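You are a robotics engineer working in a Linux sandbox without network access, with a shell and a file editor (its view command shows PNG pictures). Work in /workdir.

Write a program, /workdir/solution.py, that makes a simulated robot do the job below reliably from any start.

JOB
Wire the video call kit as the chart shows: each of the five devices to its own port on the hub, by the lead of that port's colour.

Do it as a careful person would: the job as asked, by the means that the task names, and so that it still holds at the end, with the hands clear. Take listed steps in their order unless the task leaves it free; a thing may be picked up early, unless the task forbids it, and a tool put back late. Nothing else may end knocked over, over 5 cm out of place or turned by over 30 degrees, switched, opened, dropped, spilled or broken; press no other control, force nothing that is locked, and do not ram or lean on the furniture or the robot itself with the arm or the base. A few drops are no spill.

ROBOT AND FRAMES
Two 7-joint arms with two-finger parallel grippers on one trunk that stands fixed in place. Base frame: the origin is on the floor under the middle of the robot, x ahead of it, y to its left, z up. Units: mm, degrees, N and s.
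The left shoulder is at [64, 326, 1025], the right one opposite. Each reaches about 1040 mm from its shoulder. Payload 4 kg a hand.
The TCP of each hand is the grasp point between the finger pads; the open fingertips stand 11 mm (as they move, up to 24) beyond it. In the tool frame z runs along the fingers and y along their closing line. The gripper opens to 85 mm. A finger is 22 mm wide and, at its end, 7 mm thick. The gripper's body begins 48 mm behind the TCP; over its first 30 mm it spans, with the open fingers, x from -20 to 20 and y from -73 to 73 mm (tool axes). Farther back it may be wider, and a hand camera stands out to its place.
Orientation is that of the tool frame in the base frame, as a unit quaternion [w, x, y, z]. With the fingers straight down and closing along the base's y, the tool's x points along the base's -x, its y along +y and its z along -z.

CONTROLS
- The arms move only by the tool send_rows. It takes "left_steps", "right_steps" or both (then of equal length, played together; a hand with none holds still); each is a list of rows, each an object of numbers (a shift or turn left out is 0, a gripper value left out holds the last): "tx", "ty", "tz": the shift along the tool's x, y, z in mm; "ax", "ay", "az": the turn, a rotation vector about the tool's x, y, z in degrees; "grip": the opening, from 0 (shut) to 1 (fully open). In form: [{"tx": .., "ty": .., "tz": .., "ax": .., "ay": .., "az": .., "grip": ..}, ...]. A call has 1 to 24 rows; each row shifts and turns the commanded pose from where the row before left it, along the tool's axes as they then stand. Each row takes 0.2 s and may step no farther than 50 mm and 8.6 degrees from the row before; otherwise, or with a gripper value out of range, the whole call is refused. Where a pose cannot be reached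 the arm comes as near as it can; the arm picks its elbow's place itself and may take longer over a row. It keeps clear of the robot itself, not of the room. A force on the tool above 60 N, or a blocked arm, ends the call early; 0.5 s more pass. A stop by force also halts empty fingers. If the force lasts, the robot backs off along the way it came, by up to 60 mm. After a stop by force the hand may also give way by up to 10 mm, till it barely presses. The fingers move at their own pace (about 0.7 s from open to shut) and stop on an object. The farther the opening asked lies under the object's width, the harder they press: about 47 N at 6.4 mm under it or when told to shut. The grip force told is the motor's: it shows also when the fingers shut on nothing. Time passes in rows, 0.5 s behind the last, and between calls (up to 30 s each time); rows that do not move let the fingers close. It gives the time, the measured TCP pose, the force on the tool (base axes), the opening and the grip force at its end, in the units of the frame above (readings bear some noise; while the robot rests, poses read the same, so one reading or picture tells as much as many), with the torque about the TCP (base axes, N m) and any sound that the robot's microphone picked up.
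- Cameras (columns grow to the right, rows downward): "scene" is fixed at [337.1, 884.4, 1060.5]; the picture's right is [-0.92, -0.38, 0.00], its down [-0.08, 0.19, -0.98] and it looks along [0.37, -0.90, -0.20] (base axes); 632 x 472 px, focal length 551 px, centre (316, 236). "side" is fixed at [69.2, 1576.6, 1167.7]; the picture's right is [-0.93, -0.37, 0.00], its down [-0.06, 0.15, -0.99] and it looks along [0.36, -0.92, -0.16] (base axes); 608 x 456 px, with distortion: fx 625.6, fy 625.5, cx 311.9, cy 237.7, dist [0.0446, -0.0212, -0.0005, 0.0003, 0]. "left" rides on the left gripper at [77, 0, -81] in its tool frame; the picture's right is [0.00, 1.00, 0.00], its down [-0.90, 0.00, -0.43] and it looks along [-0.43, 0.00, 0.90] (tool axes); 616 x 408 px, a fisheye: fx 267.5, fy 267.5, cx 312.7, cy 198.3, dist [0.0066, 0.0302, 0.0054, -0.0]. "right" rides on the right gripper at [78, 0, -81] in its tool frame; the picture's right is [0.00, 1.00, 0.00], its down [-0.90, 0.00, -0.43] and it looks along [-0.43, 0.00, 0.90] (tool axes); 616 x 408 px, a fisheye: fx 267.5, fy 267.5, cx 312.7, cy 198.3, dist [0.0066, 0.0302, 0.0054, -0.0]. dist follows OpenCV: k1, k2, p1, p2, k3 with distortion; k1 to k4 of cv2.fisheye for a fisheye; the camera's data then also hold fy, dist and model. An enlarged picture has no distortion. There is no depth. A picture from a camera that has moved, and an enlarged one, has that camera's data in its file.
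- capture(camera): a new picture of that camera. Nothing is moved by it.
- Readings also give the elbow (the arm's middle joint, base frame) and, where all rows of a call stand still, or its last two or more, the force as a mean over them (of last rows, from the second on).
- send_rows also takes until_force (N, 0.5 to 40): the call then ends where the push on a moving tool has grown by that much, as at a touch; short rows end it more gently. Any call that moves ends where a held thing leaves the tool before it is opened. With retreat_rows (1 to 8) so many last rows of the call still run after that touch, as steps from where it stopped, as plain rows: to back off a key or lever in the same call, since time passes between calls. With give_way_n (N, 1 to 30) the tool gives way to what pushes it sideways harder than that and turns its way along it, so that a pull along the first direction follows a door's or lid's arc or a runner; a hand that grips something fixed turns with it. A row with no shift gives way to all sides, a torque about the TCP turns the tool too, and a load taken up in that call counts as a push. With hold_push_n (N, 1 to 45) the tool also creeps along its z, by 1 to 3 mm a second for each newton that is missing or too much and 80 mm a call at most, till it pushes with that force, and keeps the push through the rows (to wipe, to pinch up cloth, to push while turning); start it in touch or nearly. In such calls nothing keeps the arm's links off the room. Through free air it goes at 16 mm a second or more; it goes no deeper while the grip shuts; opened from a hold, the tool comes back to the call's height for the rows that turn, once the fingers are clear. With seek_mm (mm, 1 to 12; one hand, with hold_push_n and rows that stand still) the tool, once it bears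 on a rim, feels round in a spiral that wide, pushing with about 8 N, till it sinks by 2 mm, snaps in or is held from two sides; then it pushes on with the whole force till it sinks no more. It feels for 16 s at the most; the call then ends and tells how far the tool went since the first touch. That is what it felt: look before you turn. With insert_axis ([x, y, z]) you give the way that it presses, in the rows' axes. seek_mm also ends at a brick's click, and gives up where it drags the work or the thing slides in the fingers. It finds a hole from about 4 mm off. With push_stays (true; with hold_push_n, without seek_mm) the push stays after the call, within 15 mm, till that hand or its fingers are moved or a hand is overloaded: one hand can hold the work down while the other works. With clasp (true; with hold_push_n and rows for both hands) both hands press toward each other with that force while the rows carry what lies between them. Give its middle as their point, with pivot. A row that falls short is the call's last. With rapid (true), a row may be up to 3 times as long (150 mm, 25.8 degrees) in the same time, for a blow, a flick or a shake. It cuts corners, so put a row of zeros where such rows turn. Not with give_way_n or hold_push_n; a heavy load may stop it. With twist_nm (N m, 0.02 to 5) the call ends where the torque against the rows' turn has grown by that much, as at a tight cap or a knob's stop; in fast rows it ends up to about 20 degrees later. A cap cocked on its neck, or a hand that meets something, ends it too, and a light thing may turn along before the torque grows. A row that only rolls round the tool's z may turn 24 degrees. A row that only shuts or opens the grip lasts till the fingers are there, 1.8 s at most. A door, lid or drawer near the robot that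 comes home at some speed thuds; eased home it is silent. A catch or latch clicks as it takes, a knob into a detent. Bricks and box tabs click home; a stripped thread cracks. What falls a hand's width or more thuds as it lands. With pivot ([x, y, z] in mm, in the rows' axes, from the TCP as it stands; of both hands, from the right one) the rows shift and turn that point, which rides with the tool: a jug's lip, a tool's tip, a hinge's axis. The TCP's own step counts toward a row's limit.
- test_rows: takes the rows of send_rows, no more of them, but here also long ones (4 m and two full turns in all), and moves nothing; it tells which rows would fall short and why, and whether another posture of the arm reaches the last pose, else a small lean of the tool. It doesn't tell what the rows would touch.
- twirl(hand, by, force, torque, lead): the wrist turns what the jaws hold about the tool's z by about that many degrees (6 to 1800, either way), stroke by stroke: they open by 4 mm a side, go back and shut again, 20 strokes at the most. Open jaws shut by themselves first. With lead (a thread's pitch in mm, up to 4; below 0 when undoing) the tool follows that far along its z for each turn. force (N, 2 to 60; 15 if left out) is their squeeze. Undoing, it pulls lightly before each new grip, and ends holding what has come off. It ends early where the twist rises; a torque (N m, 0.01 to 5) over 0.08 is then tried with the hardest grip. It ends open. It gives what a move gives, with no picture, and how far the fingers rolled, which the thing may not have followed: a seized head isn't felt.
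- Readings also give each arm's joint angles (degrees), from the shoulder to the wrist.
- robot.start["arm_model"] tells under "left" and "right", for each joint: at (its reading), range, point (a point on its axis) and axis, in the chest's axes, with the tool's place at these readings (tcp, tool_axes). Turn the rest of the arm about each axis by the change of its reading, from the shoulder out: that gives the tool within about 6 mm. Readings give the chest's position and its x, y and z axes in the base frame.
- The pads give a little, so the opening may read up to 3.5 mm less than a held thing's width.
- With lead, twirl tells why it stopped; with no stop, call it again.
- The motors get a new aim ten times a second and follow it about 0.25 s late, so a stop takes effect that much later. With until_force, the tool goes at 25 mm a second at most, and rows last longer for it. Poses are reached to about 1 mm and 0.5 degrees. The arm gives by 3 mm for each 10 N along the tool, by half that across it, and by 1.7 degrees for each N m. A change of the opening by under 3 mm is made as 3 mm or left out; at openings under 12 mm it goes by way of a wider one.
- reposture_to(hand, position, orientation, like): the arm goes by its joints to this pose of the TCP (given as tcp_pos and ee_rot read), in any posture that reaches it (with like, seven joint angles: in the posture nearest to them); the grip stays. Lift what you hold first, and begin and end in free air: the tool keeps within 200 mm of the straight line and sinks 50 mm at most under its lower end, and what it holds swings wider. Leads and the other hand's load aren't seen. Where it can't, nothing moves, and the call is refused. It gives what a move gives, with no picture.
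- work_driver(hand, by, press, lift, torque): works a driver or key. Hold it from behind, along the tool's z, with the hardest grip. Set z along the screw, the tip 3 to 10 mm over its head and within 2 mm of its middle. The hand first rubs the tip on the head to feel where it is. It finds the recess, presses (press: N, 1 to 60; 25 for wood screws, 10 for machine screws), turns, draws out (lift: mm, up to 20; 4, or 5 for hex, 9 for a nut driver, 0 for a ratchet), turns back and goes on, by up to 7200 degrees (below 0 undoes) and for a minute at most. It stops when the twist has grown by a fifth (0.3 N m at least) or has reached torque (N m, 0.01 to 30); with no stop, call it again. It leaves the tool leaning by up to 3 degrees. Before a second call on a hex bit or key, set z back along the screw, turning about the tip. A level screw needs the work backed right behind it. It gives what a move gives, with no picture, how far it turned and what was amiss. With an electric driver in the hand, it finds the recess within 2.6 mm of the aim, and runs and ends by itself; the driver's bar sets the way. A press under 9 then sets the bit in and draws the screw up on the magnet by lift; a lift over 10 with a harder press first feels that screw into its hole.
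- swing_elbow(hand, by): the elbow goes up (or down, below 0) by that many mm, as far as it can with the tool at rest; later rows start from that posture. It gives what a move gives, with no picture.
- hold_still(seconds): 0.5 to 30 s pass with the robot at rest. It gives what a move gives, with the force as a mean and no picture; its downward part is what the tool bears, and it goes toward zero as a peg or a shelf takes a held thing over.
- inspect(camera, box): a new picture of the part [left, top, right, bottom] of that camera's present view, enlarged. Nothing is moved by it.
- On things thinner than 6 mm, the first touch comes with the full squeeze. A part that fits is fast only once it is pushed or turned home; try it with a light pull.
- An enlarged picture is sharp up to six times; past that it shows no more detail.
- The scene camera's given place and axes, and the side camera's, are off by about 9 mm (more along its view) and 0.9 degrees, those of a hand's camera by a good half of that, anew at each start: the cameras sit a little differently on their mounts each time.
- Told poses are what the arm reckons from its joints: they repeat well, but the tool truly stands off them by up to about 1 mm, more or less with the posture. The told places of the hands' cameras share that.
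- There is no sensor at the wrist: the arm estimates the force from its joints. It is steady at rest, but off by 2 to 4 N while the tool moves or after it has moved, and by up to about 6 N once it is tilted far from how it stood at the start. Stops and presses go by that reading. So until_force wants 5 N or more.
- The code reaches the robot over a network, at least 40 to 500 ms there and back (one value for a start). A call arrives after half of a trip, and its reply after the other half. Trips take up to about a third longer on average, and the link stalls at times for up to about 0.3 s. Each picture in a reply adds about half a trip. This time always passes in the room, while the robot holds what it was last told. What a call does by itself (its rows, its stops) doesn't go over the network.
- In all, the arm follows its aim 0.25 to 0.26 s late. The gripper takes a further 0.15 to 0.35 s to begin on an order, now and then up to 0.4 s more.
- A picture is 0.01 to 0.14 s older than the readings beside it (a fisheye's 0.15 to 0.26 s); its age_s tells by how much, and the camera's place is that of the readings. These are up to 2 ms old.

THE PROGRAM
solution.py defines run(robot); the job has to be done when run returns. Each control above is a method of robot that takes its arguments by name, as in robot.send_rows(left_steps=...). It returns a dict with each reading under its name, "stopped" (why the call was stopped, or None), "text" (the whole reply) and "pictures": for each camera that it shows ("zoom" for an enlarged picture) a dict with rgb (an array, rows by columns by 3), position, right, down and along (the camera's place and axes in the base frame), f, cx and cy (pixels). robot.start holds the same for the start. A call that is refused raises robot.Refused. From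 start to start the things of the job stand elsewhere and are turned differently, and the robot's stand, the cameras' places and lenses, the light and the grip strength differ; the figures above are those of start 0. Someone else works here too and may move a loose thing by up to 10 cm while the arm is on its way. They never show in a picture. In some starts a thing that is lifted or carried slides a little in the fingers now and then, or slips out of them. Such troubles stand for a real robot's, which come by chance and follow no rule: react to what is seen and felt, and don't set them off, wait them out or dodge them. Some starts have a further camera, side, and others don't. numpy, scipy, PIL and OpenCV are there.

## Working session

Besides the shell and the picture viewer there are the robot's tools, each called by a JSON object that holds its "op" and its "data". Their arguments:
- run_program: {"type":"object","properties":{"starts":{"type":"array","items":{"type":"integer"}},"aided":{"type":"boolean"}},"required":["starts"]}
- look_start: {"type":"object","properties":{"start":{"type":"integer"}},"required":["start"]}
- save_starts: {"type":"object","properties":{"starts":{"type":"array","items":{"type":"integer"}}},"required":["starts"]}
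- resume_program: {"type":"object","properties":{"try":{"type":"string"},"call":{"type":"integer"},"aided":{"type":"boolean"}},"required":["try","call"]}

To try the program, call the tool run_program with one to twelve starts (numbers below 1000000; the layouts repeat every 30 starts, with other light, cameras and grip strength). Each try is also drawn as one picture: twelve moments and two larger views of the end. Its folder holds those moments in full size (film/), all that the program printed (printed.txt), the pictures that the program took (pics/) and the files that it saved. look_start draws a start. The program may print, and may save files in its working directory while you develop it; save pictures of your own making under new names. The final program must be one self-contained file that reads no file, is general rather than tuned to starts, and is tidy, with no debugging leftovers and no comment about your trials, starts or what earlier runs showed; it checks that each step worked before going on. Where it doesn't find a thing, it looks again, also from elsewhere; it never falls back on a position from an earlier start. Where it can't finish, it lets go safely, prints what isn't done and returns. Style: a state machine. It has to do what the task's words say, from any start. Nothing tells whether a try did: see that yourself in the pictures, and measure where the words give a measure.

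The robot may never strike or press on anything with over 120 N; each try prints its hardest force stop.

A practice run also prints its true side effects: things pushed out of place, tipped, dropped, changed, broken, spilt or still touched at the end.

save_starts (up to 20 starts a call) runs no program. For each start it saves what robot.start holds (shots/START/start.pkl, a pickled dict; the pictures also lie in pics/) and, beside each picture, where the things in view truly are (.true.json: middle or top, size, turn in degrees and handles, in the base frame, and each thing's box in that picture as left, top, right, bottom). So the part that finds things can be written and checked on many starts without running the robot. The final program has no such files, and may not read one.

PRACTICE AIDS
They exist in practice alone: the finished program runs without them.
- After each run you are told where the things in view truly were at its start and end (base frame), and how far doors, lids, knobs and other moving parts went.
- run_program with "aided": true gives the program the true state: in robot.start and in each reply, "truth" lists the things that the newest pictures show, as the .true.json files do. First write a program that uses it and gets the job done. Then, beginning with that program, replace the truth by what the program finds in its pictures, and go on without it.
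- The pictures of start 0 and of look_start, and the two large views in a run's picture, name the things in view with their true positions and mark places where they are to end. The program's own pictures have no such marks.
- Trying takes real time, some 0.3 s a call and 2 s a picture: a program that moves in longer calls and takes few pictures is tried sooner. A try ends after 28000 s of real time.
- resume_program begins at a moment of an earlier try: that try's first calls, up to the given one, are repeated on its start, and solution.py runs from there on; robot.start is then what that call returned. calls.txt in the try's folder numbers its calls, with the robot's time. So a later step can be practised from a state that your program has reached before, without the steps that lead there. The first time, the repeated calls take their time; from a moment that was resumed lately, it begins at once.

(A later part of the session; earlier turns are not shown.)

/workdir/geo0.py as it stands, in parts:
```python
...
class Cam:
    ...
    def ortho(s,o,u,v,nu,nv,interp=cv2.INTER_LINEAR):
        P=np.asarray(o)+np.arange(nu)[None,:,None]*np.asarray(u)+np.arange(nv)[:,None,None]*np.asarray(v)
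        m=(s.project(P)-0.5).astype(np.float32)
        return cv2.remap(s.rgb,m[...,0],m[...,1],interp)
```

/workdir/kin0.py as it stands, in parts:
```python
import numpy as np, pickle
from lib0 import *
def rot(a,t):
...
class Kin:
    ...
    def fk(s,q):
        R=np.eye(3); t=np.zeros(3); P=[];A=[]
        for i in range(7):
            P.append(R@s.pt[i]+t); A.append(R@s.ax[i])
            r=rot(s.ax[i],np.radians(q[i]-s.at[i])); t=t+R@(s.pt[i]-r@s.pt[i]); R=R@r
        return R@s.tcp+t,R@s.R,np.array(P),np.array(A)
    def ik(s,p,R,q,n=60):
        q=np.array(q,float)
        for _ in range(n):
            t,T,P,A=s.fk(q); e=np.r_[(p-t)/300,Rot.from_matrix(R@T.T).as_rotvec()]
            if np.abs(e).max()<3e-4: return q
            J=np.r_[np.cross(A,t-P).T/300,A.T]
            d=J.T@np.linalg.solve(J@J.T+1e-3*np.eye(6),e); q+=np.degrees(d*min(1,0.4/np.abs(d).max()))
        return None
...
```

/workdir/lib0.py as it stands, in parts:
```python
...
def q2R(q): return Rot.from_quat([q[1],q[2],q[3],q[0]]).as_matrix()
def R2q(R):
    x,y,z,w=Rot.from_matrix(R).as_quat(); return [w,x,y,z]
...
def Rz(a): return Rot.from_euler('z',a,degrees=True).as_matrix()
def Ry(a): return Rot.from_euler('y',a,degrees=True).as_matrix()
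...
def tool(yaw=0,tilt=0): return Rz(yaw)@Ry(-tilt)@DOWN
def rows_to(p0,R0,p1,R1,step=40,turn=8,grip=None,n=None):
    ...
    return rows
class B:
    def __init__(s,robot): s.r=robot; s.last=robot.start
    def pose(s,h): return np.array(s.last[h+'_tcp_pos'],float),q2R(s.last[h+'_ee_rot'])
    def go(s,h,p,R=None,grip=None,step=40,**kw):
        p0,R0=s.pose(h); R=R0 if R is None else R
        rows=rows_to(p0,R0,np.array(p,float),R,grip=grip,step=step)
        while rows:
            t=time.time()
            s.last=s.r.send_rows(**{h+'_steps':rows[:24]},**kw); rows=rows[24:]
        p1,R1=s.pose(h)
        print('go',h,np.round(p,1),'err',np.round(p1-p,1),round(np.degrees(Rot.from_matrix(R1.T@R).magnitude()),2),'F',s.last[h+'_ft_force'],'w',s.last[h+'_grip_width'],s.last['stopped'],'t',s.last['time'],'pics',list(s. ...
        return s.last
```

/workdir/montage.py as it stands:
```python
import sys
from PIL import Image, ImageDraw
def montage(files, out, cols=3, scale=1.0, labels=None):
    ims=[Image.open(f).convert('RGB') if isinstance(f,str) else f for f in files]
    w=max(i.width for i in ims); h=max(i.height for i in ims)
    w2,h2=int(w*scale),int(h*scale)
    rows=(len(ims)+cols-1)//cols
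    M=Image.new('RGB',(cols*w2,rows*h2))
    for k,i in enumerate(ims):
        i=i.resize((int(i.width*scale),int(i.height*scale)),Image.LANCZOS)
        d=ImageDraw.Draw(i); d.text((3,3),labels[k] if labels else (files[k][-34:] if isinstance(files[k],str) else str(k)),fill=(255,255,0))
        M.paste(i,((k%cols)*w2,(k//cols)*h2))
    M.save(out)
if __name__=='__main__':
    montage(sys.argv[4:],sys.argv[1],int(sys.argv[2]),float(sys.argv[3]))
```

```bash
cd /workdir; cat > kin1.py <<'E'
from kin0 import *
class Kin2(Kin):
    def __init__(s,start,h):
        super().__init__(start,h)
        t,T,P,A=s.fk(np.zeros(7)); s.S=np.array([P[0,0],P[0,1],P[1,2]]); s.L1=P[3,2]-P[1,2]; s.L2=P[5,2]-P[3,2]; s.L3=t[2]-P[5,2]
        s.sg=np.sign(A[[0,2,4,6],2]); s.T0=T; s.out=np.sign(s.S[1])
    def seed(s,p,R,sw,flip):
        W=p-s.L3*R[:,2]; d=W-s.S; D=np.linalg.norm(d); n=d/D
        if D>s.L1+s.L2-1: return None
        a=(s.L1**2-s.L2**2+D*D)/(2*D); r=np.sqrt(s.L1**2-a*a)
        up=np.array([0,0,1.])-n[2]*n; up/=np.linalg.norm(up); side=np.cross(up,n)*s.out
        E=a*n+r*(np.cos(np.radians(sw))*up+np.sin(np.radians(sw))*side)
        a1=np.degrees(np.arctan2(E[1],E[0])); a2=np.degrees(np.arccos(E[2]/s.L1)); M=Rz(a1)@Ry(a2)
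        f=M.T@(d-E); a3=np.degrees(np.arctan2(f[1],f[0])); a4=np.degrees(np.arccos(f[2]/s.L2)); M=M@Rz(a3)@Ry(a4)
        N=M.T@R@s.T0.T; a6=np.degrees(np.arccos(np.clip(N[2,2],-1,1))); a5=np.degrees(np.arctan2(N[1,2],N[0,2])); a7=np.degrees(np.arctan2(N[2,1],-N[2,0]))
        if flip: a5+=180;a6=-a6;a7+=180
        q=np.array([a1*s.sg[0],a2,a3*s.sg[1],a4,a5*s.sg[2],a6,a7*s.sg[3]])
        return (q+180)%360-180
if __name__=='__main__':
    np.set_printoptions(precision=0,suppress=True,linewidth=200)
    st=pickle.load(open('shots/0/start.pkl','rb'))
    for h,flip,ys in(('left',0,(-150,0,150,300,450,600)),('right',1,(-430,-300,-150,0,150))):
        k=Kin2(st,h)
        for y in ys:
            for x,z,yaw,tilt in((680,805,0,15),(680,765,90,15),(520,765,55,15),(520,765,125,15)):
                s=''
                for sw in (20,45,70):
                    q=k.seed(np.array([x,y,z]),tool(yaw,tilt),sw,flip)
                    s+='  '+str(q)
                print(h,x,y,yaw,s)
E
python3 kin1.py
```

```text
left 680 -150 0   [ 39.  77. -20.  18.  31.  76. 133.]  [ 36.  78. -46.  18.  56.  79. 130.]  [ 34.  81. -71.  18.  81.  83. 128.]
left 680 -150 90   None  None  None
left 520 -150 55   [ 46.  70. -21.  43.  35.  77.  60.]  [ 40.  74. -47.  43.  59.  85.  53.]  [ 36.  81. -72.  43.  82.  95.  49.]
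left 520 -150 125   None  None  None
left 680 0 0   [ 22.  59. -23.  60.  35.  54. 129.]  [ 12.  66. -50.  60.  61.  65. 118.]  [  7.  75. -75.  60.  83.  78. 114.]
left 680 0 90   None  None  None
left 520 0 55   [ 31.  56. -24.  78.  42.  59.  54.]  [ 19.  64. -52.  78.  64.  73.  42.]  [ 12.  76. -75.  78.  82.  91.  37.]
left 520 0 125   [ 29.  63. -22.  59.  24.  77.   4.]  [ 20.  70. -49.  59.  47.  85.  -7.]  [ 14.  79. -73.  59.  67.  96. -15.]
left 680 150 0   [  5.  52. -25.  78.  37.  44. 136.]  [ -7.  61. -54.  78.  64.  57. 121.]  [-13.  73. -77.  78.  84.  75. 116.]
left 680 150 90   [ 15.  68. -22.  48.  35.  76.  53.]  [  8.  73. -48.  48.  58.  84.  45.]  [  3.  80. -72.  48.  81.  95.  41.]
left 520 150 55   [ 14.  48. -27.  99.  51.  48.  54.]  [ -1.  59. -55.  99.  71.  66.  41.]  [ -8.  74. -77.  99.  85.  87.  36.]
left 520 150 125   [ 13.  55. -25.  81.  29.  65.   8.]  [  0.  63. -52.  81.  51.  77.  -6.]  [ -6.  76. -75.  81.  69.  93. -16.]
left 680 300 0   [-12.  49. -27.  85.  35.  38. 151.]  [-25.  59. -55.  85.  64.  53. 133.]  [-31.  72. -78.  85.  83.  71. 127.]
left 680 300 90   [  0.  62. -23.  63.  38.  67.  60.]  [-10.  68. -49.  63.  62.  78.  50.]  [-15.  78. -73.  63.  82.  92.  45.]
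left 520 300 55   [ -7.  45. -29. 111.  61.  40.  59.]  [-23.  57. -58. 111.  77.  61.  48.]  [-30.  72. -79. 111.  88.  84.  45.]
left 520 300 125   [ -5.  51. -26.  92.  36.  58.  17.]  [-19.  61. -54.  92.  57.  73.   1.]  [-26.  74. -77.  92.  73.  91.  -7.]
left 680 450 0   [-27.  50. -26.  82.  28.  38. 172.]  [-40.  59. -54.  82.  58.  51. 153.]  [-46.  72. -78.  82.  79.  68. 145.]
left 680 450 90   [-14.  61. -23.  65.  40.  62.  71.]  [-24.  68. -50.  65.  64.  74.  61.]  [-30.  78. -74.  65.  84.  89.  57.]
left 520 450 55   [-27.  44. -29. 112.  65.  34.  75.]  [-44.  56. -58. 112.  81.  57.  65.]  [-51.  72. -79. 112.  91.  80.  64.]
left 520 450 125   [-22.  50. -26.  93.  41.  56.  30.]  [-36.  60. -54.  93.  61.  72.  15.]  [-43.  74. -77.  93.  77.  91.   8.]
left 680 600 0   [ -38.   56.  -24.   69.   19.   45. -166.]  [-49.  63. -52.  69.  49.  54. 177.]  [-55.  74. -76.  69.  73.  68. 168.]
left 680 600 90   [-26.  64. -22.  57.  39.  63.  87.]  [-35.  70. -49.  57.  64.  73.  78.]  [-40.  79. -73.  57.  86.  86.  75.]
left 520 600 55   [-44.  47. -28. 103.  58.  32. 102.]  [-60.  58. -56. 103.  79.  53.  90.]  [-67.  73. -78. 103.  91.  75.  88.]
left 520 600 125   [-36.  53. -25.  85.  42.  57.  47.]  [-49.  62. -53.  85.  64.  72.  35.]  [-56.  75. -76.  85.  81.  91.  29.]
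right 680 -430 0   [ -25.   50.  -26.   83. -151.  -38.  -11.]  [ -38.   59.  -55.   83. -121.  -51.  -30.]  [ -44.   72.  -78.   83. -100.  -69.  -38.]
right 680 -430 90   [ -25.   64.  -22.   57. -174.  -64.  101.]  [ -34.   70.  -49.   57. -147.  -69.   87.]  [ -39.   79.  -73.   57. -124.  -79.   77.]
right 520 -430 55   [ -40.   46.  -28.  107. -168.  -28.   65.]  [ -56.   57.  -57.  107. -128.  -40.   31.]  [ -63.   73.  -78.  107. -108.  -60.   17.]
right 520 -430 125   [ -33.   52.  -26.   88. -167.  -55.  131.]  [ -46.   62.  -53.   88. -141.  -64.  111.]  [ -53.   75.  -76.   88. -121.  -78.   97.]
right 680 -300 0   [ -12.   49.  -26.   85. -145.  -38.  -29.]  [ -25.   59.  -55.   85. -117.  -53.  -47.]  [-31.  72. -78.  85. -97. -71. -53.]
right 680 -300 90   [ -15.   61.  -23.   65. -174.  -57.   90.]  [ -25.   68.  -50.   65. -146.  -62.   73.]  [ -31.   78.  -74.   65. -122.  -73.   62.]
right 520 -300 55   [ -25.   44.  -29.  113. -159.  -20.   40.]  [ -41.   56.  -58.  113. -117.  -37.    4.]  [ -48.   72.  -79.  113. -101.  -59.   -7.]
right 520 -300 125   [ -20.   50.  -26.   94. -170.  -49.  118.]  [ -34.   60.  -54.   94. -141.  -57.   95.]  [ -41.   74.  -77.   94. -121.  -73.   80.]
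right 680 -150 0   [   5.   52.  -25.   78. -143.  -44.  -44.]  [  -7.   61.  -54.   78. -116.  -57.  -59.]  [-13.  73. -77.  78. -96. -75. -64.]
right 680 -150 90   [  -1.   62.  -23.   63. -174.  -55.   76.]  [ -11.   68.  -49.   63. -145.  -60.   60.]  [ -16.   78.  -73.   63. -120.  -71.   49.]
right 520 -150 55   [  -4.   45.  -29.  110. -148.  -20.   10.]  [ -20.   57.  -57.  110. -111.  -38.  -20.]  [-27.  73. -79. 110. -96. -60. -27.]
right 520 -150 125   [  -3.   51.  -26.   91. -172.  -46.  104.]  [ -17.   61.  -54.   91. -141.  -54.   80.]  [ -23.   75.  -76.   91. -120.  -70.   65.]
right 680 0 0   [  22.   59.  -23.   60. -145.  -54.  -51.]  [  12.   66.  -50.   60. -119.  -65.  -62.]  [  7.  75. -75.  60. -97. -78. -66.]
right 680 0 90   [  14.   67.  -22.   49. -173.  -59.   65.]  [   7.   72.  -48.   49. -145.  -64.   52.]  [   2.   80.  -72.   49. -120.  -72.   43.]
right 520 0 55   [  16.   49.  -27.   97. -147.  -26.   -5.]  [   1.   59.  -55.   97. -113.  -43.  -29.]  [ -6.  74. -77.  97. -96. -63. -36.]
right 520 0 125   [  15.   56.  -24.   79. -173.  -50.   91.]  [   2.   64.  -52.   79. -143.  -56.   70.]  [  -4.   76.  -75.   79. -120.  -70.   57.]
right 680 150 0   [  39.   77.  -20.   18. -149.  -76.  -47.]  [  36.   78.  -46.   18. -124.  -79.  -50.]  [ 34.  81. -71.  18. -99. -83. -52.]
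right 680 150 90   None  None  None
right 520 150 55   [  33.   57.  -24.   75. -152.  -38.   -9.]  [  21.   65.  -51.   75. -121.  -50.  -27.]  [ 15.  76. -75.  75. -99. -67. -34.]
right 520 150 125   [  31.   65.  -22.   55. -174.  -61.   82.]  [  22.   71.  -48.   55. -147.  -65.   68.]  [  17.   79.  -73.   55. -122.  -75.   58.]
```

```bash
cd /workdir; python3 - <<'E'
src=open('lib0.py').read().split('class B:')[0]
k0=open('kin0.py').read().split("if __name__")[0].replace('from lib0 import *','')
k1=open('kin1.py').read().split("if __name__")[0].replace('from kin0 import *','')
open('lib1.py','w').write(src+k0+k1+'''
np.set_printoptions(precision=1,suppress=True,linewidth=200)
class B:
    def __init__(s,robot):
        s.r=robot; s.last=robot.start; s.data=[]
        if 'arm_model' in robot.start: st=robot.start
        else: st=pickle.load(open('/workdir/shots/0/start.pkl','rb'))
        s.kin={h:Kin2(st,h) for h in('left','right')}
        s.cmd={h:s.pose(h) for h in s.kin}
    def pose(s,h): return np.array(s.last[h+'_tcp_pos'],float),q2R(s.last[h+'_ee_rot'])
    def q(s,h): return np.array(s.last[h+'_joint angles'])
    def log(s,tag,h,p,R):
        p1,R1=s.pose(h)
        print(tag,h,p,'err',p1-p,round(np.degrees(Rot.from_matrix(R1.T@R).magnitude()),2),'F',s.last[h+'_ft_force'],'M',s.last[h+'_moment'],'w',s.last[h+'_grip_width'],'t',s.last['time'],'J',s.q(h).round().astype(int),s.last['stopped'] or '',s.last.get('sound',''))
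    def go(s,h,p,R=None,grip=None,step=40,**kw):
        p0,R0=s.cmd[h]; R=R0 if R is None else R; p=np.array(p,float)
        rows=rows_to(p0,R0,p,R,grip=grip,step=step); s.cmd[h]=(p,R)
        while rows:
            s.last=s.r.send_rows(**{h+'_steps':rows[:24]},**kw); rows=rows[24:]
            if s.last['stopped']: s.cmd[h]=s.pose(h); break
        s.log('go',h,p,R)
        return s.last
    def grip(s,h,g):
        s.last=s.r.send_rows(**{h+'_steps':[dict(grip=g)]}); s.log('grip',h,*s.cmd[h])
    def joints(s,h,q):
        p,R,_,_=s.kin[h].fk(q)
        try:
            s.last=s.r.reposture_to(hand=h,position=p.tolist(),orientation=R2q(R),like=list(map(float,q))); s.cmd[h]=(p,R)
            s.log('rep %s'%np.round(q),h,p,R); return True
        except s.r.Refused as e:
            print('REFUSED',q,e); return False
    def to(s,h,p,R,sw=45):
        k=s.kin[h]; q=k.ik(np.array(p,float),R,k.seed(np.array(p,float),R,sw,h=='right'))
        return s.joints(h,q)
    def snap(s,h,box=None,tag=''):
        r=s.r.inspect(camera=h,box=box) if box else s.r.capture(camera=h)
        p=r['pictures']['zoom' if box else h]
        s.data.append(dict(hand=h,pic=p,tag=tag,truth=r.get('truth'),last={k:v for k,v in s.last.items() if k!='pictures'}))
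        return r
    def save(s): pickle.dump(s.data,open('data.pkl','wb'))
    def truth(s,col):
        out={}
        for c in ('scene','side'):
            for t in s.r.capture(camera=c)['truth']:
                if t['name']==col+' plug': out[tuple(t['centre'])]=t
        for t in out.values(): print('   ',t['centre'],t.get('yaw'),t.get('tilt'),t['foot_top_z'])
        return list(out.values())
    def home(s):
        for h in s.kin:
            k=s.kin[h]; p=np.array([480,300*k.out,1000.]); q=k.seed(p,tool(0,15),45,h=='right')
            s.joints(h,q)
''')
E
cat lib1.py > solution.py; cat >> solution.py <<'E'
def run(robot):
    b=B(robot)
    r=robot.test_rows(left_steps=[dict(ty=-500,tx=-100),dict(tz=200,az=-90)]); print(r)
    b.home()
    print(b.last['text'])
E
```

```text
(no output)
```

{"op": "run_program", "data": {"starts": [0,6], "aided": true}}

```text
start 0: the program ran to its end; ended at 22 s after 3 calls; force stops 0; side effects: none; picture: runs/006_start0/film.png
truly, at the start (base frame, mm): blue lead middle [642.0, 183.0, 742.0]; blue plug middle [645.0, 305.0, 745.0], turned -7.0 degrees; blue plug middle [689.0, 299.0, 745.0], turned -8.0 degrees; yellow lead middle [606.0, -246.0, 744.0]; yellow plug middle [540.0, -161.0, 747.0], turned 28.0 degrees; yellow plug middle [577.0, -143.0, 747.0], turned 24.0 degrees; green lead middle [547.0, -9.0, 743.0]; green plug middle [568.0, 108.0, 747.0], turned -21.0 degrees; green plug middle [609.0, 93.0, 747.0], turned -21.0 degrees; red lead middle [543.0, 193.0, 743.0]; red plug middle [551.0, 314.0, 746.0], turned -6.0 degrees; red plug middle [595.0, 309.0, 746.0], turned -6.0 degrees; white lead middle [652.0, -173.0, 743.0]; white plug middle [641.0, -6.0, 746.0], turned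 -6.0 degrees; white plug middle [682.0, -24.0, 746.0], turned 0.0 degrees
truly, at the end (base frame, mm): blue lead middle [642.0, 183.0, 742.0]; blue plug middle [645.0, 305.0, 745.0], turned -7.0 degrees; blue plug middle [689.0, 299.0, 745.0], turned -8.0 degrees; yellow lead middle [606.0, -246.0, 744.0]; yellow plug middle [540.0, -161.0, 747.0], turned 28.0 degrees; yellow plug middle [577.0, -143.0, 747.0], turned 24.0 degrees; green lead middle [547.0, -9.0, 743.0]; green plug middle [568.0, 108.0, 747.0], turned -21.0 degrees; green plug middle [609.0, 93.0, 747.0], turned -21.0 degrees; red lead middle [543.0, 193.0, 743.0]; red plug middle [551.0, 314.0, 746.0], turned -6.0 degrees; red plug middle [595.0, 309.0, 746.0], turned -6.0 degrees; white lead middle [652.0, -173.0, 743.0]; white plug middle [641.0, -6.0, 746.0], turned -6.0 degrees; white plug middle [682.0, -24.0, 746.0], turned 0.0 degrees
p_z': [740.0, 754.0]}, {'name': 'green lead', 'centre': [547.0, -9.0, 743.0], 'corners': [[534.0, -90.0, 742.0], [600.0, 70.0, 747.0], [559.0, 86.0, 747.0], [503.0, -78.0, 742.0]], 'top_z': 747.0}, {'name': 'green plug', 'centre': [568.0, 108.0, 747.0], 'size': [16.0, 14.0, 53.0], 'yaw': -21.0, 'tilt': 90, 'foot_top_z': [740.0, 754.0]}, {'name': 'green plug', 'centre': [609.0, 93.0, 747.0], 'size': [16.0, 14.0, 53.0], 'yaw': -21.0, 'tilt': 90, 'foot_top_z': [740.0, 754.0]}, {'name': 'red lead', 'centre': [543.0, 193.0, 743.0], 'corners': [[537.0, 109.0, 742.0], [592.0, 284.0, 746.0], [548.0, 289.0, 746.0], [505.0, 120.0, 742.0]], 'top_z': 746.0}, {'name': 'red plug', 'centre': [551.0, 314.0, 746.0], 'size': [12.0, 12.0, 54.0], 'yaw': -6.0, 'tilt': 90, 'foot_top_z': [740.0, 752.0]}, {'name': 'red plug', 'centre': [595.0, 309.0, 746.0], 'size': [12.0, 12.0, 54.0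], 'yaw': -6.0, 'tilt': 90, 'foot_top_z': [740.0, 752.0]}, {'name': 'white lead', 'centre': [652.0, -173.0, 743.0], 'corners': [[658.0, -292.0, 742.0], [682.0, -46.0, 746.0], [638.0, -29.0, 746.0], [624.0, -288.0, 744.0]], 'top_z': 746.0}, {'name': 'white plug', 'centre': [641.0, -6.0, 746.0], 'size': [21.0, 12.0, 49.0], 'yaw': -6.0, 'tilt': 90, 'foot_top_z': [740.0, 752.0]}, {'name': 'white plug', 'centre': [682.0, -24.0, 746.0], 'size': [21.0, 12.0, 49.0], 'yaw': 0.0, 'tilt': 90, 'foot_top_z': [740.0, 752.0]}], 'pictures': {}}
rep [-56.  33. -92. 109.  47.  66. 129.] left [ 463.5  297.9 1006.9] err [-0.1 -0.3 -0.4] 0.22 F [-1.6, 1.5, -1.1] M [-0.17, -0.09, -0.02] w 85.2 t 9.2 J [-56  33 -92 109  46  65 130]  
rep [ -56.   33.  -92.  109. -133.  -66.  -51.] right [ 464.2 -298.5 1007.2] err [-0.5 -0.2 -0.1] 0.34 F [-1.4, -0.2, -1.0] M [0.04, -0.25, 0.11] w 85.2 t 22.3 J [ -56   32  -91  109 -135  -65  -49]  
time: 22.3
left_tcp_pos: [463.4, 297.5, 1006.5]
left_ee_rot: [0.131, 0.002, 0.991, 0.001]
left_ft_force: [-1.7, 1.6, -0.1]
left_moment: [-0.12, -0.16, -0.12]
left_grip_width: 85.2
left_grip_force: 0.0
left_joint angles: [-55.8, 32.9, -91.8, 108.7, 46.1, 65.3, 130.0]
left_elbow: [176.0, 521.0, 1381.9]
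right_tcp_pos: [463.7, -298.7, 1007.1]
right_ee_rot: [0.132, -0.002, 0.991, -0.001]
right_ft_force: [-1.4, -0.2, -1.0]
right_moment: [0.04, -0.25, 0.11]
right_grip_width: 85.2
right_grip_force: 0.0
right_joint angles: [-56.0, 32.1, -91.2, 108.8, -134.6, -64.6, -49.3]
right_elbow: [172.1, -516.9, 1385.1]
chest position: [0.1, 0.1, 1024.8]
chest axes: [[1.0, 0.0, 0.0], [0.0, 1.0, 0.0], [0.0, 0.0, 1.0]]

start 6: the program ran to its end; ended at 28 s after 3 calls; force stops 0; side effects: none; picture: runs/006_start6/film.png
truly, at the start (base frame, mm): blue lead middle [630.0, 174.0, 743.0]; blue plug middle [613.0, 292.0, 745.0], turned -15.0 degrees; blue plug middle [655.0, 281.0, 745.0], turned -15.0 degrees; yellow lead middle [597.0, -197.0, 743.0]; yellow plug middle [544.0, -104.0, 747.0], turned 18.0 degrees; yellow plug middle [586.0, -91.0, 747.0], turned 18.0 degrees; green lead middle [548.0, -21.0, 743.0]; green plug middle [523.0, 69.0, 747.0], turned -12.0 degrees; green plug middle [566.0, 59.0, 747.0], turned -12.0 degrees; red lead middle [590.0, 340.0, 743.0]; red plug middle [626.0, 458.0, 746.0], turned -24.0 degrees; red plug middle [666.0, 440.0, 746.0], turned -24.0 degrees; white lead middle [637.0, -75.0, 743.0]; white plug middle [641.0, 88.0, 746.0], turned -22.0 degrees; white plug middle [682.0, 72.0, 746.0], turned -22.0 degrees
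truly, at the end (base frame, mm): blue lead middle [630.0, 174.0, 743.0]; blue plug middle [613.0, 292.0, 745.0], turned -15.0 degrees; blue plug middle [655.0, 281.0, 745.0], turned -15.0 degrees; yellow lead middle [597.0, -197.0, 743.0]; yellow plug middle [544.0, -104.0, 747.0], turned 18.0 degrees; yellow plug middle [586.0, -91.0, 747.0], turned 18.0 degrees; green lead middle [548.0, -21.0, 743.0]; green plug middle [523.0, 69.0, 747.0], turned -12.0 degrees; green plug middle [566.0, 59.0, 747.0], turned -12.0 degrees; red lead middle [590.0, 340.0, 743.0]; red plug middle [626.0, 458.0, 746.0], turned -24.0 degrees; red plug middle [666.0, 440.0, 746.0], turned -24.0 degrees; white lead middle [637.0, -75.0, 743.0]; white plug middle [641.0, 88.0, 746.0], turned -22.0 degrees; white plug middle [682.0, 72.0, 746.0], turned -22.0 degrees
 'foot_top_z': [740.0, 754.0]}, {'name': 'green lead', 'centre': [548.0, -21.0, 743.0], 'corners': [[547.0, -76.0, 742.0], [623.0, 0.0, 742.0], [517.0, 45.0, 747.0], [474.0, -33.0, 742.0]], 'top_z': 747.0}, {'name': 'green plug', 'centre': [523.0, 69.0, 747.0], 'size': [16.0, 14.0, 53.0], 'yaw': -12.0, 'tilt': 90, 'foot_top_z': [740.0, 754.0]}, {'name': 'green plug', 'centre': [566.0, 59.0, 747.0], 'size': [16.0, 14.0, 53.0], 'yaw': -12.0, 'tilt': 90, 'foot_top_z': [740.0, 754.0]}, {'name': 'red lead', 'centre': [590.0, 340.0, 743.0], 'corners': [[564.0, 258.0, 742.0], [656.0, 417.0, 746.0], [616.0, 435.0, 746.0], [537.0, 274.0, 742.0]], 'top_z': 746.0}, {'name': 'red plug', 'centre': [626.0, 458.0, 746.0], 'size': [12.0, 12.0, 54.0], 'yaw': -24.0, 'tilt': 90, 'foot_top_z': [740.0, 752.0]}, {'name': 'red plug', 'centre': [666.0, 440.0, 746.0], 'size': [12.0, 12.0, 54.0], 'yaw': -24.0, 'tilt': 90, 'foot_top_z': [740.0, 752.0]},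 {'name': 'white lead', 'centre': [637.0, -75.0, 743.0], 'corners': [[637.0, -197.0, 744.0], [673.0, 51.0, 746.0], [632.0, 67.0, 746.0], [612.0, -193.0, 747.0]], 'top_z': 748.0}, {'name': 'white plug', 'centre': [641.0, 88.0, 746.0], 'size': [21.0, 12.0, 49.0], 'yaw': -22.0, 'tilt': 90, 'foot_top_z': [740.0, 752.0]}, {'name': 'white plug', 'centre': [682.0, 72.0, 746.0], 'size': [21.0, 12.0, 49.0], 'yaw': -22.0, 'tilt': 90, 'foot_top_z': [740.0, 752.0]}], 'pictures': {}}
rep [-56.  33. -92. 109.  47.  66. 129.] left [ 463.6  297.7 1007. ] err [ 0.5 -0.6 -0.2] 0.36 F [1.9, -0.5, 0.2] M [0.04, 0.3, 0.09] w 85.2 t 15.2 J [-55  34 -92 108  46  66 129]  
rep [ -56.   33.  -92.  109. -133.  -66.  -51.] right [ 464.2 -298.4 1007.1] err [ 0.  -0.3 -0.2] 0.29 F [2.7, -0.7, -1.6] M [0.1, 0.27, -0.02] w 85.2 t 27.5 J [ -56   32  -91  109 -135  -65  -49]  
time: 27.5
left_tcp_pos: [463.2, 297.6, 1006.9]
left_ee_rot: [0.129, -0.002, 0.992, -0.001]
left_ft_force: [2.0, 1.1, -0.5]
left_moment: [-0.2, 0.24, -0.19]
left_grip_width: 85.2
left_grip_force: 0.0
left_joint angles: [-55.6, 33.6, -92.3, 108.4, 46.4, 66.2, 129.2]
left_elbow: [178.7, 525.0, 1379.2]
right_tcp_pos: [464.2, -298.7, 1006.9]
right_ee_rot: [0.131, -0.002, 0.991, 0.001]
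right_ft_force: [2.7, -0.7, -1.6]
right_moment: [0.1, 0.27, -0.02]
right_grip_width: 85.2
right_grip_force: 0.0
right_joint angles: [-56.0, 32.5, -91.4, 108.6, -134.6, -64.8, -49.1]
right_elbow: [173.0, -519.1, 1383.2]
chest position: [-0.0, 0.0, 1024.8]
chest axes: [[1.0, 0.0, 0.0], [0.0, 1.0, 0.0], [0.0, 0.0, 1.0]]
```

```bash
cd /workdir; cat > meas0.py <<'E'
import pickle
from geo0 import *
from PIL import Image, ImageDraw
from montage import montage
CAL={'left':np.array([-4,-0.34,-7.88,-0.42,0.07,0.53]),'right':np.array([0.76,6.79,1.88,-0.01,0.52,-0.41])}
def cal(d):
    c=Cam(d['pic']); m=CAL[d['hand']]; c.pos=c.pos+c.R@m[:3]; c.R=c.R@Rot.from_rotvec(m[3:],degrees=True).as_matrix(); return c
if __name__=='__main__':
  D=pickle.load(open('runs/005_start0/data.pkl','rb'))
  ims=[]
  for i,c0,yaw,z in ((0,(551,314),-6,746),(1,(645,305),-7,749),(3,(641,-6),-6,750),(4,(577,-143),24,752)):
    c=cal(D[i]); u=Rz(90+yaw)@[.1,0,0]; v=Rz(yaw)@[.1,0,0]
    im=Image.fromarray(c.ortho(np.array([*c0,z])-u*400-v*150,u,v,800,300)); d=ImageDraw.Draw(im)
    for k in range(0,800,10): d.line([k,0,k,20 if k%100==0 else 12 if k%50==0 else 5],fill='white')
    for k in range(0,300,10): d.line([0,k,20 if k%50==0 else 5,k],fill='white')
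    d.ellipse([398,148,402,152],fill='magenta')
    ims.append(im)
  montage(ims,'tmp/m1.png',2,1.0)
E
python3 meas0.py
```

```text
(no output)
```

View /workdir/tmp/m1.png

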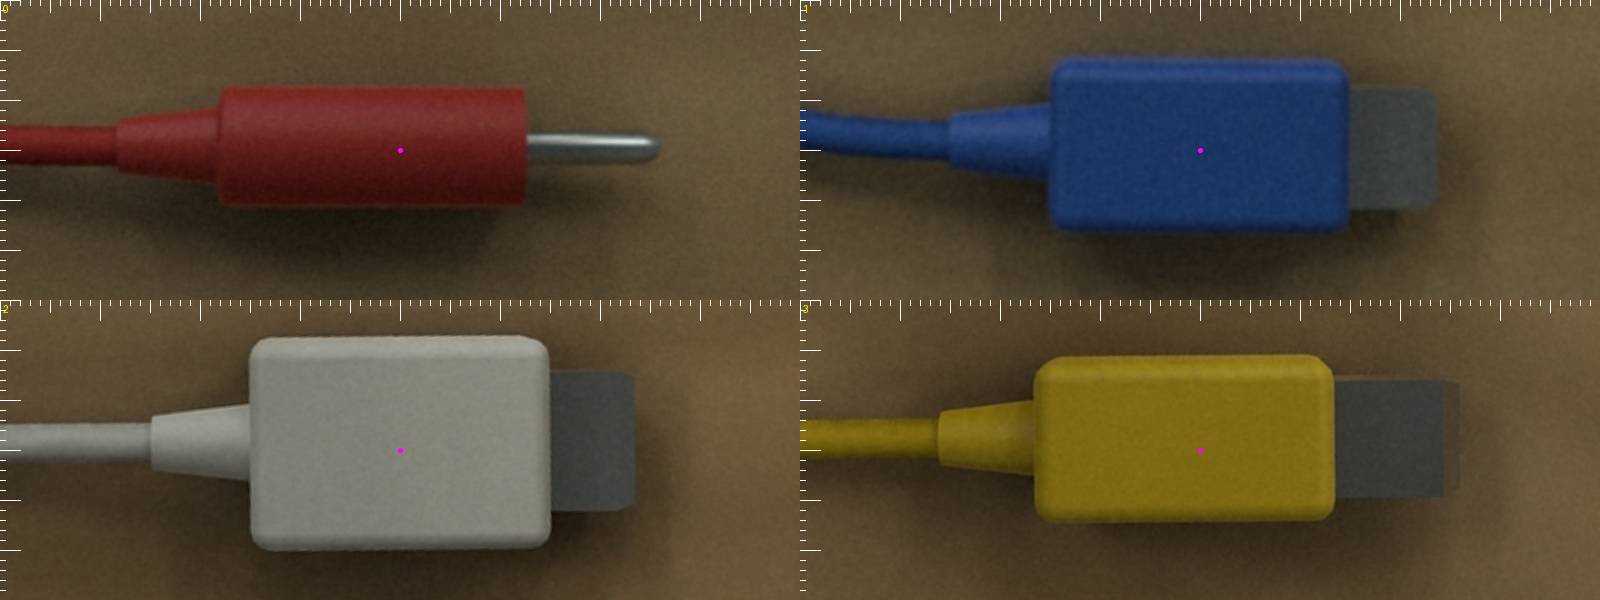

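```bash
cd /workdir; cat >> lib1.py <<'E'
NOSE=dict(red=14,blue=9,white=9,yellow=13,green=13)
SIZE=dict(red=(12,12),blue=(17,11),white=(21,12),yellow=(16,14),green=(16,14))
HUB=dict(red=-88,white=-44,green=0,blue=44,yellow=88); DEV=dict(white=-444,red=-318,green=-200,yellow=208,blue=340)
def pick(b,h,col,c,a,tilt=15):
    d=Rz(a)@[1,0,0]; R=tool(a,tilt); body=np.array([c[0],c[1],740+SIZE[col][1]/2])-d*(NOSE[col]-10)/2
    p=np.array([*(body-d*2)[:2],741+11*np.sin(np.radians(tilt))])-R[:,2]*24
    b.to(h,p+[0,0,80],R); b.go(h,p+[0,0,25],R,grip=(SIZE[col][0]+12)/85); b.go(h,p,R,step=10)
    b.grip(h,0); b.snap(h,[250,150,376,300])
    p1,R1=b.pose(h)
    return R1.T@(body-p1)
E
cat lib1.py > solution.py; cat >> solution.py <<'E'
def run(robot):
    b=B(robot); b.home()
    h='left'; col='green'
    off=pick(b,h,col,[568,108],69); print('off',off)
    p,R=b.cmd[h]
    b.go(h,p+[0,0,40],R,step=10); b.snap(h); b.snap(h,[250,150,376,300]); b.truth(col)
    R=tool(0,15); port=np.array([704.5,109.3,781.8])
    def at(gap,dz=0,dy=0): return port+[-gap-NOSE[col]-15,dy,dz]-R@off
    b.go(h,at(60,30),R,step=20); b.snap(h); b.truth(col)
    b.go(h,at(8),R,step=10); b.snap(h); b.snap(h,[250,150,376,300]); b.truth(col)
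    for g in (3,1,0,-1,-2,-3,-4,-6,-8,-10,-12,-13,-14,-15,-16,-17,-18):
        b.go(h,at(g),R); b.last=robot.hold_still(seconds=0.5); print('GAP',g,b.pose(h)[0]-at(0),b.last['left_ft_force'],b.last['left_moment'],[l for l in b.last['text'].split('\n') if not l.startswith(('left','right','chest','time'))])
        if abs(b.last['left_ft_force'][0])>40: break
    b.snap(h,[250,150,376,300]); b.truth(col)
    b.grip(h,0.33); b.go(h,b.cmd[h][0]-R[:,2]*60); b.snap(h); b.snap(h,[250,100,376,250]);b.truth(col)
    b.save()
E
cat > lastlog.sh <<'E'
#!/bin/bash
d=$(ls -d /workdir/runs/*/ | tail -1); echo $d; cat $d/printed.txt | cut -c1-${1:-220}
E
chmod +x lastlog.sh
```

```text
(no output)
```

{"op": "run_program", "data": {"starts": [0], "aided": true}}

```text
start 0: the program ran to its end; ended at 72 s after 64 calls; force stops 0; side effects: none; picture: runs/007_start0/film.png
truly, at the start (base frame, mm): blue lead middle [642.0, 183.0, 742.0]; blue plug middle [645.0, 305.0, 745.0], turned -7.0 degrees; blue plug middle [689.0, 299.0, 745.0], turned -8.0 degrees; yellow lead middle [606.0, -246.0, 744.0]; yellow plug middle [540.0, -161.0, 747.0], turned 28.0 degrees; yellow plug middle [577.0, -143.0, 747.0], turned 24.0 degrees; green lead middle [547.0, -9.0, 743.0]; green plug middle [568.0, 108.0, 747.0], turned -21.0 degrees; green plug middle [609.0, 93.0, 747.0], turned -21.0 degrees; red lead middle [543.0, 193.0, 743.0]; red plug middle [551.0, 314.0, 746.0], turned -6.0 degrees; red plug middle [595.0, 309.0, 746.0], turned -6.0 degrees; white lead middle [652.0, -173.0, 743.0]; white plug middle [641.0, -6.0, 746.0], turned -6.0 degrees; white plug middle [682.0, -24.0, 746.0], turned 0.0 degrees
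truly, at the end (base frame, mm): blue lead middle [642.0, 183.0, 742.0]; blue plug middle [645.0, 305.0, 745.0], turned -7.0 degrees; blue plug middle [689.0, 299.0, 745.0], turned -8.0 degrees; yellow lead middle [606.0, -246.0, 744.0]; yellow plug middle [540.0, -161.0, 747.0], turned 28.0 degrees; yellow plug middle [577.0, -143.0, 747.0], turned 24.0 degrees; green lead middle [555.0, 75.0, 753.0]; green plug middle [691.0, 109.0, 782.0], turned -90.0 degrees; green plug middle [609.0, 93.0, 747.0], turned -21.0 degrees; red lead middle [543.0, 193.0, 743.0]; red plug middle [551.0, 314.0, 746.0], turned -6.0 degrees; red plug middle [595.0, 309.0, 746.0], turned -6.0 degrees; white lead middle [652.0, -173.0, 743.0]; white plug middle [641.0, -6.0, 746.0], turned -6.0 degrees; white plug middle [682.0, -24.0, 746.0], turned 0.0 degrees; wiring chart middle [1102.0, 136.0, 873.0], turned -88.0 degrees
15.9 t 50.6 J [ -5  69 -66  74  76  68 114]  
GAP -6 [ 4.7 -0.3  0.3] [-5.7, 2.9, 2.6] [-0.45, -0.04, -0.09] []
go left [675.9 109.8 801.7] err [-1.2 -0.3  0.4] 0.37 F [-4.6, 2.1, 2.6] M [-0.43, 0.04, -0.12] w 15.9 t 52.5 J [ -5  69 -66  74  76  68 115]  
GAP -8 [ 6.8 -0.2  0.4] [-4.5, 2.0, 2.4] [-0.42, 0.06, -0.12] []
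go left [677.9 109.8 801.7] err [-2.4 -0.7  0.3] 0.44 F [-7.1, 2.1, 2.6] M [-0.36, -0.02, -0.05] w 15.9 t 54.4 J [ -5  69 -66  74  76  68 115]  
GAP -10 [ 7.6 -0.6  0.3] [-7.1, 2.0, 2.5] [-0.34, -0.02, -0.05] []
go left [679.9 109.8 801.7] err [-3.7 -0.5  0.5] 0.58 F [-9.7, 1.6, 3.2] M [-0.21, -0.07, 0.06] w 15.9 t 56.2 J [ -5  69 -66  73  76  68 116]  
GAP -12 [ 8.3 -0.5  0.5] [-9.6, 1.7, 3.2] [-0.22, -0.06, 0.05] []
go left [680.9 109.8 801.7] err [-3.7 -0.5  0.7] 0.76 F [-12.7, 1.9, 4.8] M [-0.06, -0.12, 0.19] w 15.9 t 58.1 J [ -5  69 -66  73  76  68 116]  
GAP -13 [ 9.3 -0.5  0.7] [-12.6, 1.8, 4.4] [-0.06, -0.12, 0.18] []
go left [681.9 109.8 801.7] err [-4.7 -0.5  0.7] 0.73 F [-12.5, 1.8, 4.4] M [-0.06, -0.12, 0.18] w 15.9 t 60.0 J [ -5  69 -66  73  76  68 116]  
GAP -14 [ 9.3 -0.5  0.7] [-12.5, 1.8, 4.3] [-0.06, -0.12, 0.18] []
go left [682.9 109.8 801.7] err [-3.2 -0.9  0.4] 0.61 F [-11.0, 1.1, 2.9] M [-0.03, -0.17, 0.17] w 15.9 t 61.9 J [ -5  70 -66  72  76  68 116]  
GAP -15 [11.9 -0.9  0.4] [-10.9, 1.0, 2.6] [-0.04, -0.15, 0.17] []
go left [683.9 109.8 801.7] err [-4.  -0.9  0.4] 0.58 F [-11.8, 1.1, 3.0] M [-0.03, -0.14, 0.17] w 15.9 t 63.8 J [ -5  70 -66  72  76  68 116]  
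GAP -16 [12.  -0.9  0.4] [-11.7, 1.1, 2.9] [-0.02, -0.14, 0.17] []
go left [684.9 109.8 801.7] err [-3.7 -0.6  0.6] 0.58 F [-11.0, 0.9, 2.8] M [-0.12, -0.14, 0.16] w 15.9 t 65.7 J [ -5  70 -66  72  76  68 116]  
GAP -17 [13.3 -0.7  0.6] [-11.4, 1.3, 2.8] [-0.13, -0.13, 0.16] []
go left [685.9 109.8 801.7] err [-4.3 -0.6  0.6] 0.58 F [-13.3, 1.4, 3.4] M [-0.12, -0.21, 0.13] w 15.9 t 67.6 J [ -5  70 -66  72  76  68 117]  
GAP -18 [13.7 -0.6  0.6] [-13.2, 1.4, 3.3] [-0.11, -0.21, 0.11] []
    [691.0, 109.0, 782.0] -90.0 90 [775.0, 789.0]
    [609.0, 93.0, 747.0] -21.0 90 [740.0, 754.0]
grip left [685.9 109.8 801.7] err [-4.3 -0.6  0.8] 0.57 F [-3.1, 0.0, 1.7] M [-0.03, -0.3, 0.14] w 27.6 t 70.7 J [ -5  70 -66  72  76  68 117]  
go left [670.3 109.8 859.6] err [ 0.3  0.3 -0.4] 0.17 F [-0.7, 1.4, 0.9] M [-0.16, 0.0, 0.03] w 27.6 t 71.7 J [ -6  64 -68  73  72  71 118]  
    [691.0, 109.0, 782.0] -90.0 90 [775.0, 789.0]
    [609.0, 93.0, 747.0] -21.0 90 [740.0, 754.0]
```

```bash
cd /workdir; ./lastlog.sh 170 | grep -v '^go left .6[5-8]' | head -40; d=runs/007_start0; python3 montage.py tmp/m1.png 4 0.75 $(ls $d/pics/*_{zoom,left}.png | sort | grep -v 000_) $(ls $d/pics/*scene.png | tail -2)
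```

```text
/workdir/runs/007_start0/
rep [-56.  33. -92. 109.  47.  66. 129.] left [ 463.5  297.9 1006.9] err [-0.5  0.2 -0.3] 0.33 F [-2.0, 1.0, -1.2] M [-0.13, -0.15, -0.03] w 85.2 t 9.1 J [-56  33 -92 109
rep [ -56.   33.  -92.  109. -133.  -66.  -51.] right [ 464.2 -298.5 1007.2] err [-0.3  0.2  0.4] 0.07 F [-1.3, 1.4, -0.7] M [-0.04, -0.34, -0.14] w 85.2 t 19.6 J [ -56  
rep [  7.  58. -55.  76.  59.  80.  43.] left [564.5  98.9 847. ] err [ 0.4 -0.  -0.2] 0.33 F [-2.2, -0.1, 1.5] M [-0.08, -0.35, -0.02] w 85.2 t 24.8 J [  6  59 -56  76  
go left [564.5  98.9 792. ] err [-0.5  0.2 -0.4] 0.27 F [-4.4, 1.0, 0.6] M [-0.25, -0.65, 0.0] w 28.1 t 26.3 J [  7  64 -54  78  64  77  40]  
go left [564.5  98.9 767. ] err [-0.3 -0.1 -0.2] 0.3 F [-0.5, -0.7, 0.2] M [0.03, -0.04, 0.15] w 28.1 t 27.5 J [  7  65 -53  79  65  74  39]  
grip left [564.5  98.9 767. ] err [-0.5 -0.2 -0.1] 0.3 F [-0.8, -0.9, 0.7] M [0.05, -0.07, 0.13] w 15.9 t 28.9 J [  7  65 -53  79  65  74  38]  
off [-3.2 -0.5 21.4]
go left [564.5  98.9 807. ] err [0.3 0.5 0.6] 0.3 F [-1.7, 0.4, -0.7] M [-0.08, -0.33, 0.09] w 15.9 t 30.4 J [  7  62 -55  78  63  78  41]  
    [568.0, 109.0, 787.0] -21.0 90 [780.0, 794.0]
    [609.0, 93.0, 747.0] -21.0 90 [740.0, 754.0]
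go left [607.9 109.8 831.7] err [-0.1  0.4  0.5] 0.26 F [-1.7, -0.4, 0.7] M [0.08, -0.08, 0.11] w 15.9 t 33.4 J [ -8  62 -68  88  75  67 105]  
    [618.0, 111.0, 812.0] -90.0 90 [805.0, 819.0]
    [609.0, 93.0, 747.0] -21.0 90 [740.0, 754.0]
    [670.0, 110.0, 782.0] -90.0 90 [775.0, 789.0]
    [609.0, 93.0, 747.0] -21.0 90 [740.0, 754.0]
GAP 3 [-2.7  0.2  0.2] [-0.8, -1.0, 0.2] [0.09, -0.04, -0.06] []
GAP 1 [-1.4 -0.3  0.5] [-1.2, 1.3, 0.3] [-0.23, -0.03, -0.07] []
GAP 0 [-0.4  0.   0.3] [-1.7, 1.2, -0.7] [-0.21, -0.14, -0.06] []
GAP -1 [ 1.  -0.7  0.1] [-1.7, 1.4, 0.9] [-0.27, -0.06, -0.02] []
GAP -2 [ 1.9 -0.3 -0.2] [-2.2, 2.8, 1.8] [-0.43, -0.22, -0.04] []
GAP -3 [ 2.7 -0.3  0.2] [-3.0, 2.1, 2.5] [-0.49, -0.12, -0.07] []
GAP -4 [ 3.9 -0.3  0.3] [-2.7, 2.0, 2.4] [-0.51, -0.03, -0.1] []
GAP -6 [ 4.7 -0.3  0.3] [-5.7, 2.9, 2.6] [-0.45, -0.04, -0.09] []
GAP -8 [ 6.8 -0.2  0.4] [-4.5, 2.0, 2.4] [-0.42, 0.06, -0.12] []
GAP -10 [ 7.6 -0.6  0.3] [-7.1, 2.0, 2.5] [-0.34, -0.02, -0.05] []
GAP -12 [ 8.3 -0.5  0.5] [-9.6, 1.7, 3.2] [-0.22, -0.06, 0.05] []
GAP -13 [ 9.3 -0.5  0.7] [-12.6, 1.8, 4.4] [-0.06, -0.12, 0.18] []
GAP -14 [ 9.3 -0.5  0.7] [-12.5, 1.8, 4.3] [-0.06, -0.12, 0.18] []
GAP -15 [11.9 -0.9  0.4] [-10.9, 1.0, 2.6] [-0.04, -0.15, 0.17] []
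GAP -16 [12.  -0.9  0.4] [-11.7, 1.1, 2.9] [-0.02, -0.14, 0.17] []
GAP -17 [13.3 -0.7  0.6] [-11.4, 1.3, 2.8] [-0.13, -0.13, 0.16] []
GAP -18 [13.7 -0.6  0.6] [-13.2, 1.4, 3.3] [-0.11, -0.21, 0.11] []
    [691.0, 109.0, 782.0] -90.0 90 [775.0, 789.0]
    [609.0, 93.0, 747.0] -21.0 90 [740.0, 754.0]
grip left [685.9 109.8 801.7] err [-4.3 -0.6  0.8] 0.57 F [-3.1, 0.0, 1.7] M [-0.03, -0.3, 0.14] w 27.6 t 70.7 J [ -5  70 -66  72  76  68 117]  
    [691.0, 109.0, 782.0] -90.0 90 [775.0, 789.0]
    [609.0, 93.0, 747.0] -21.0 90 [740.0, 754.0]
```

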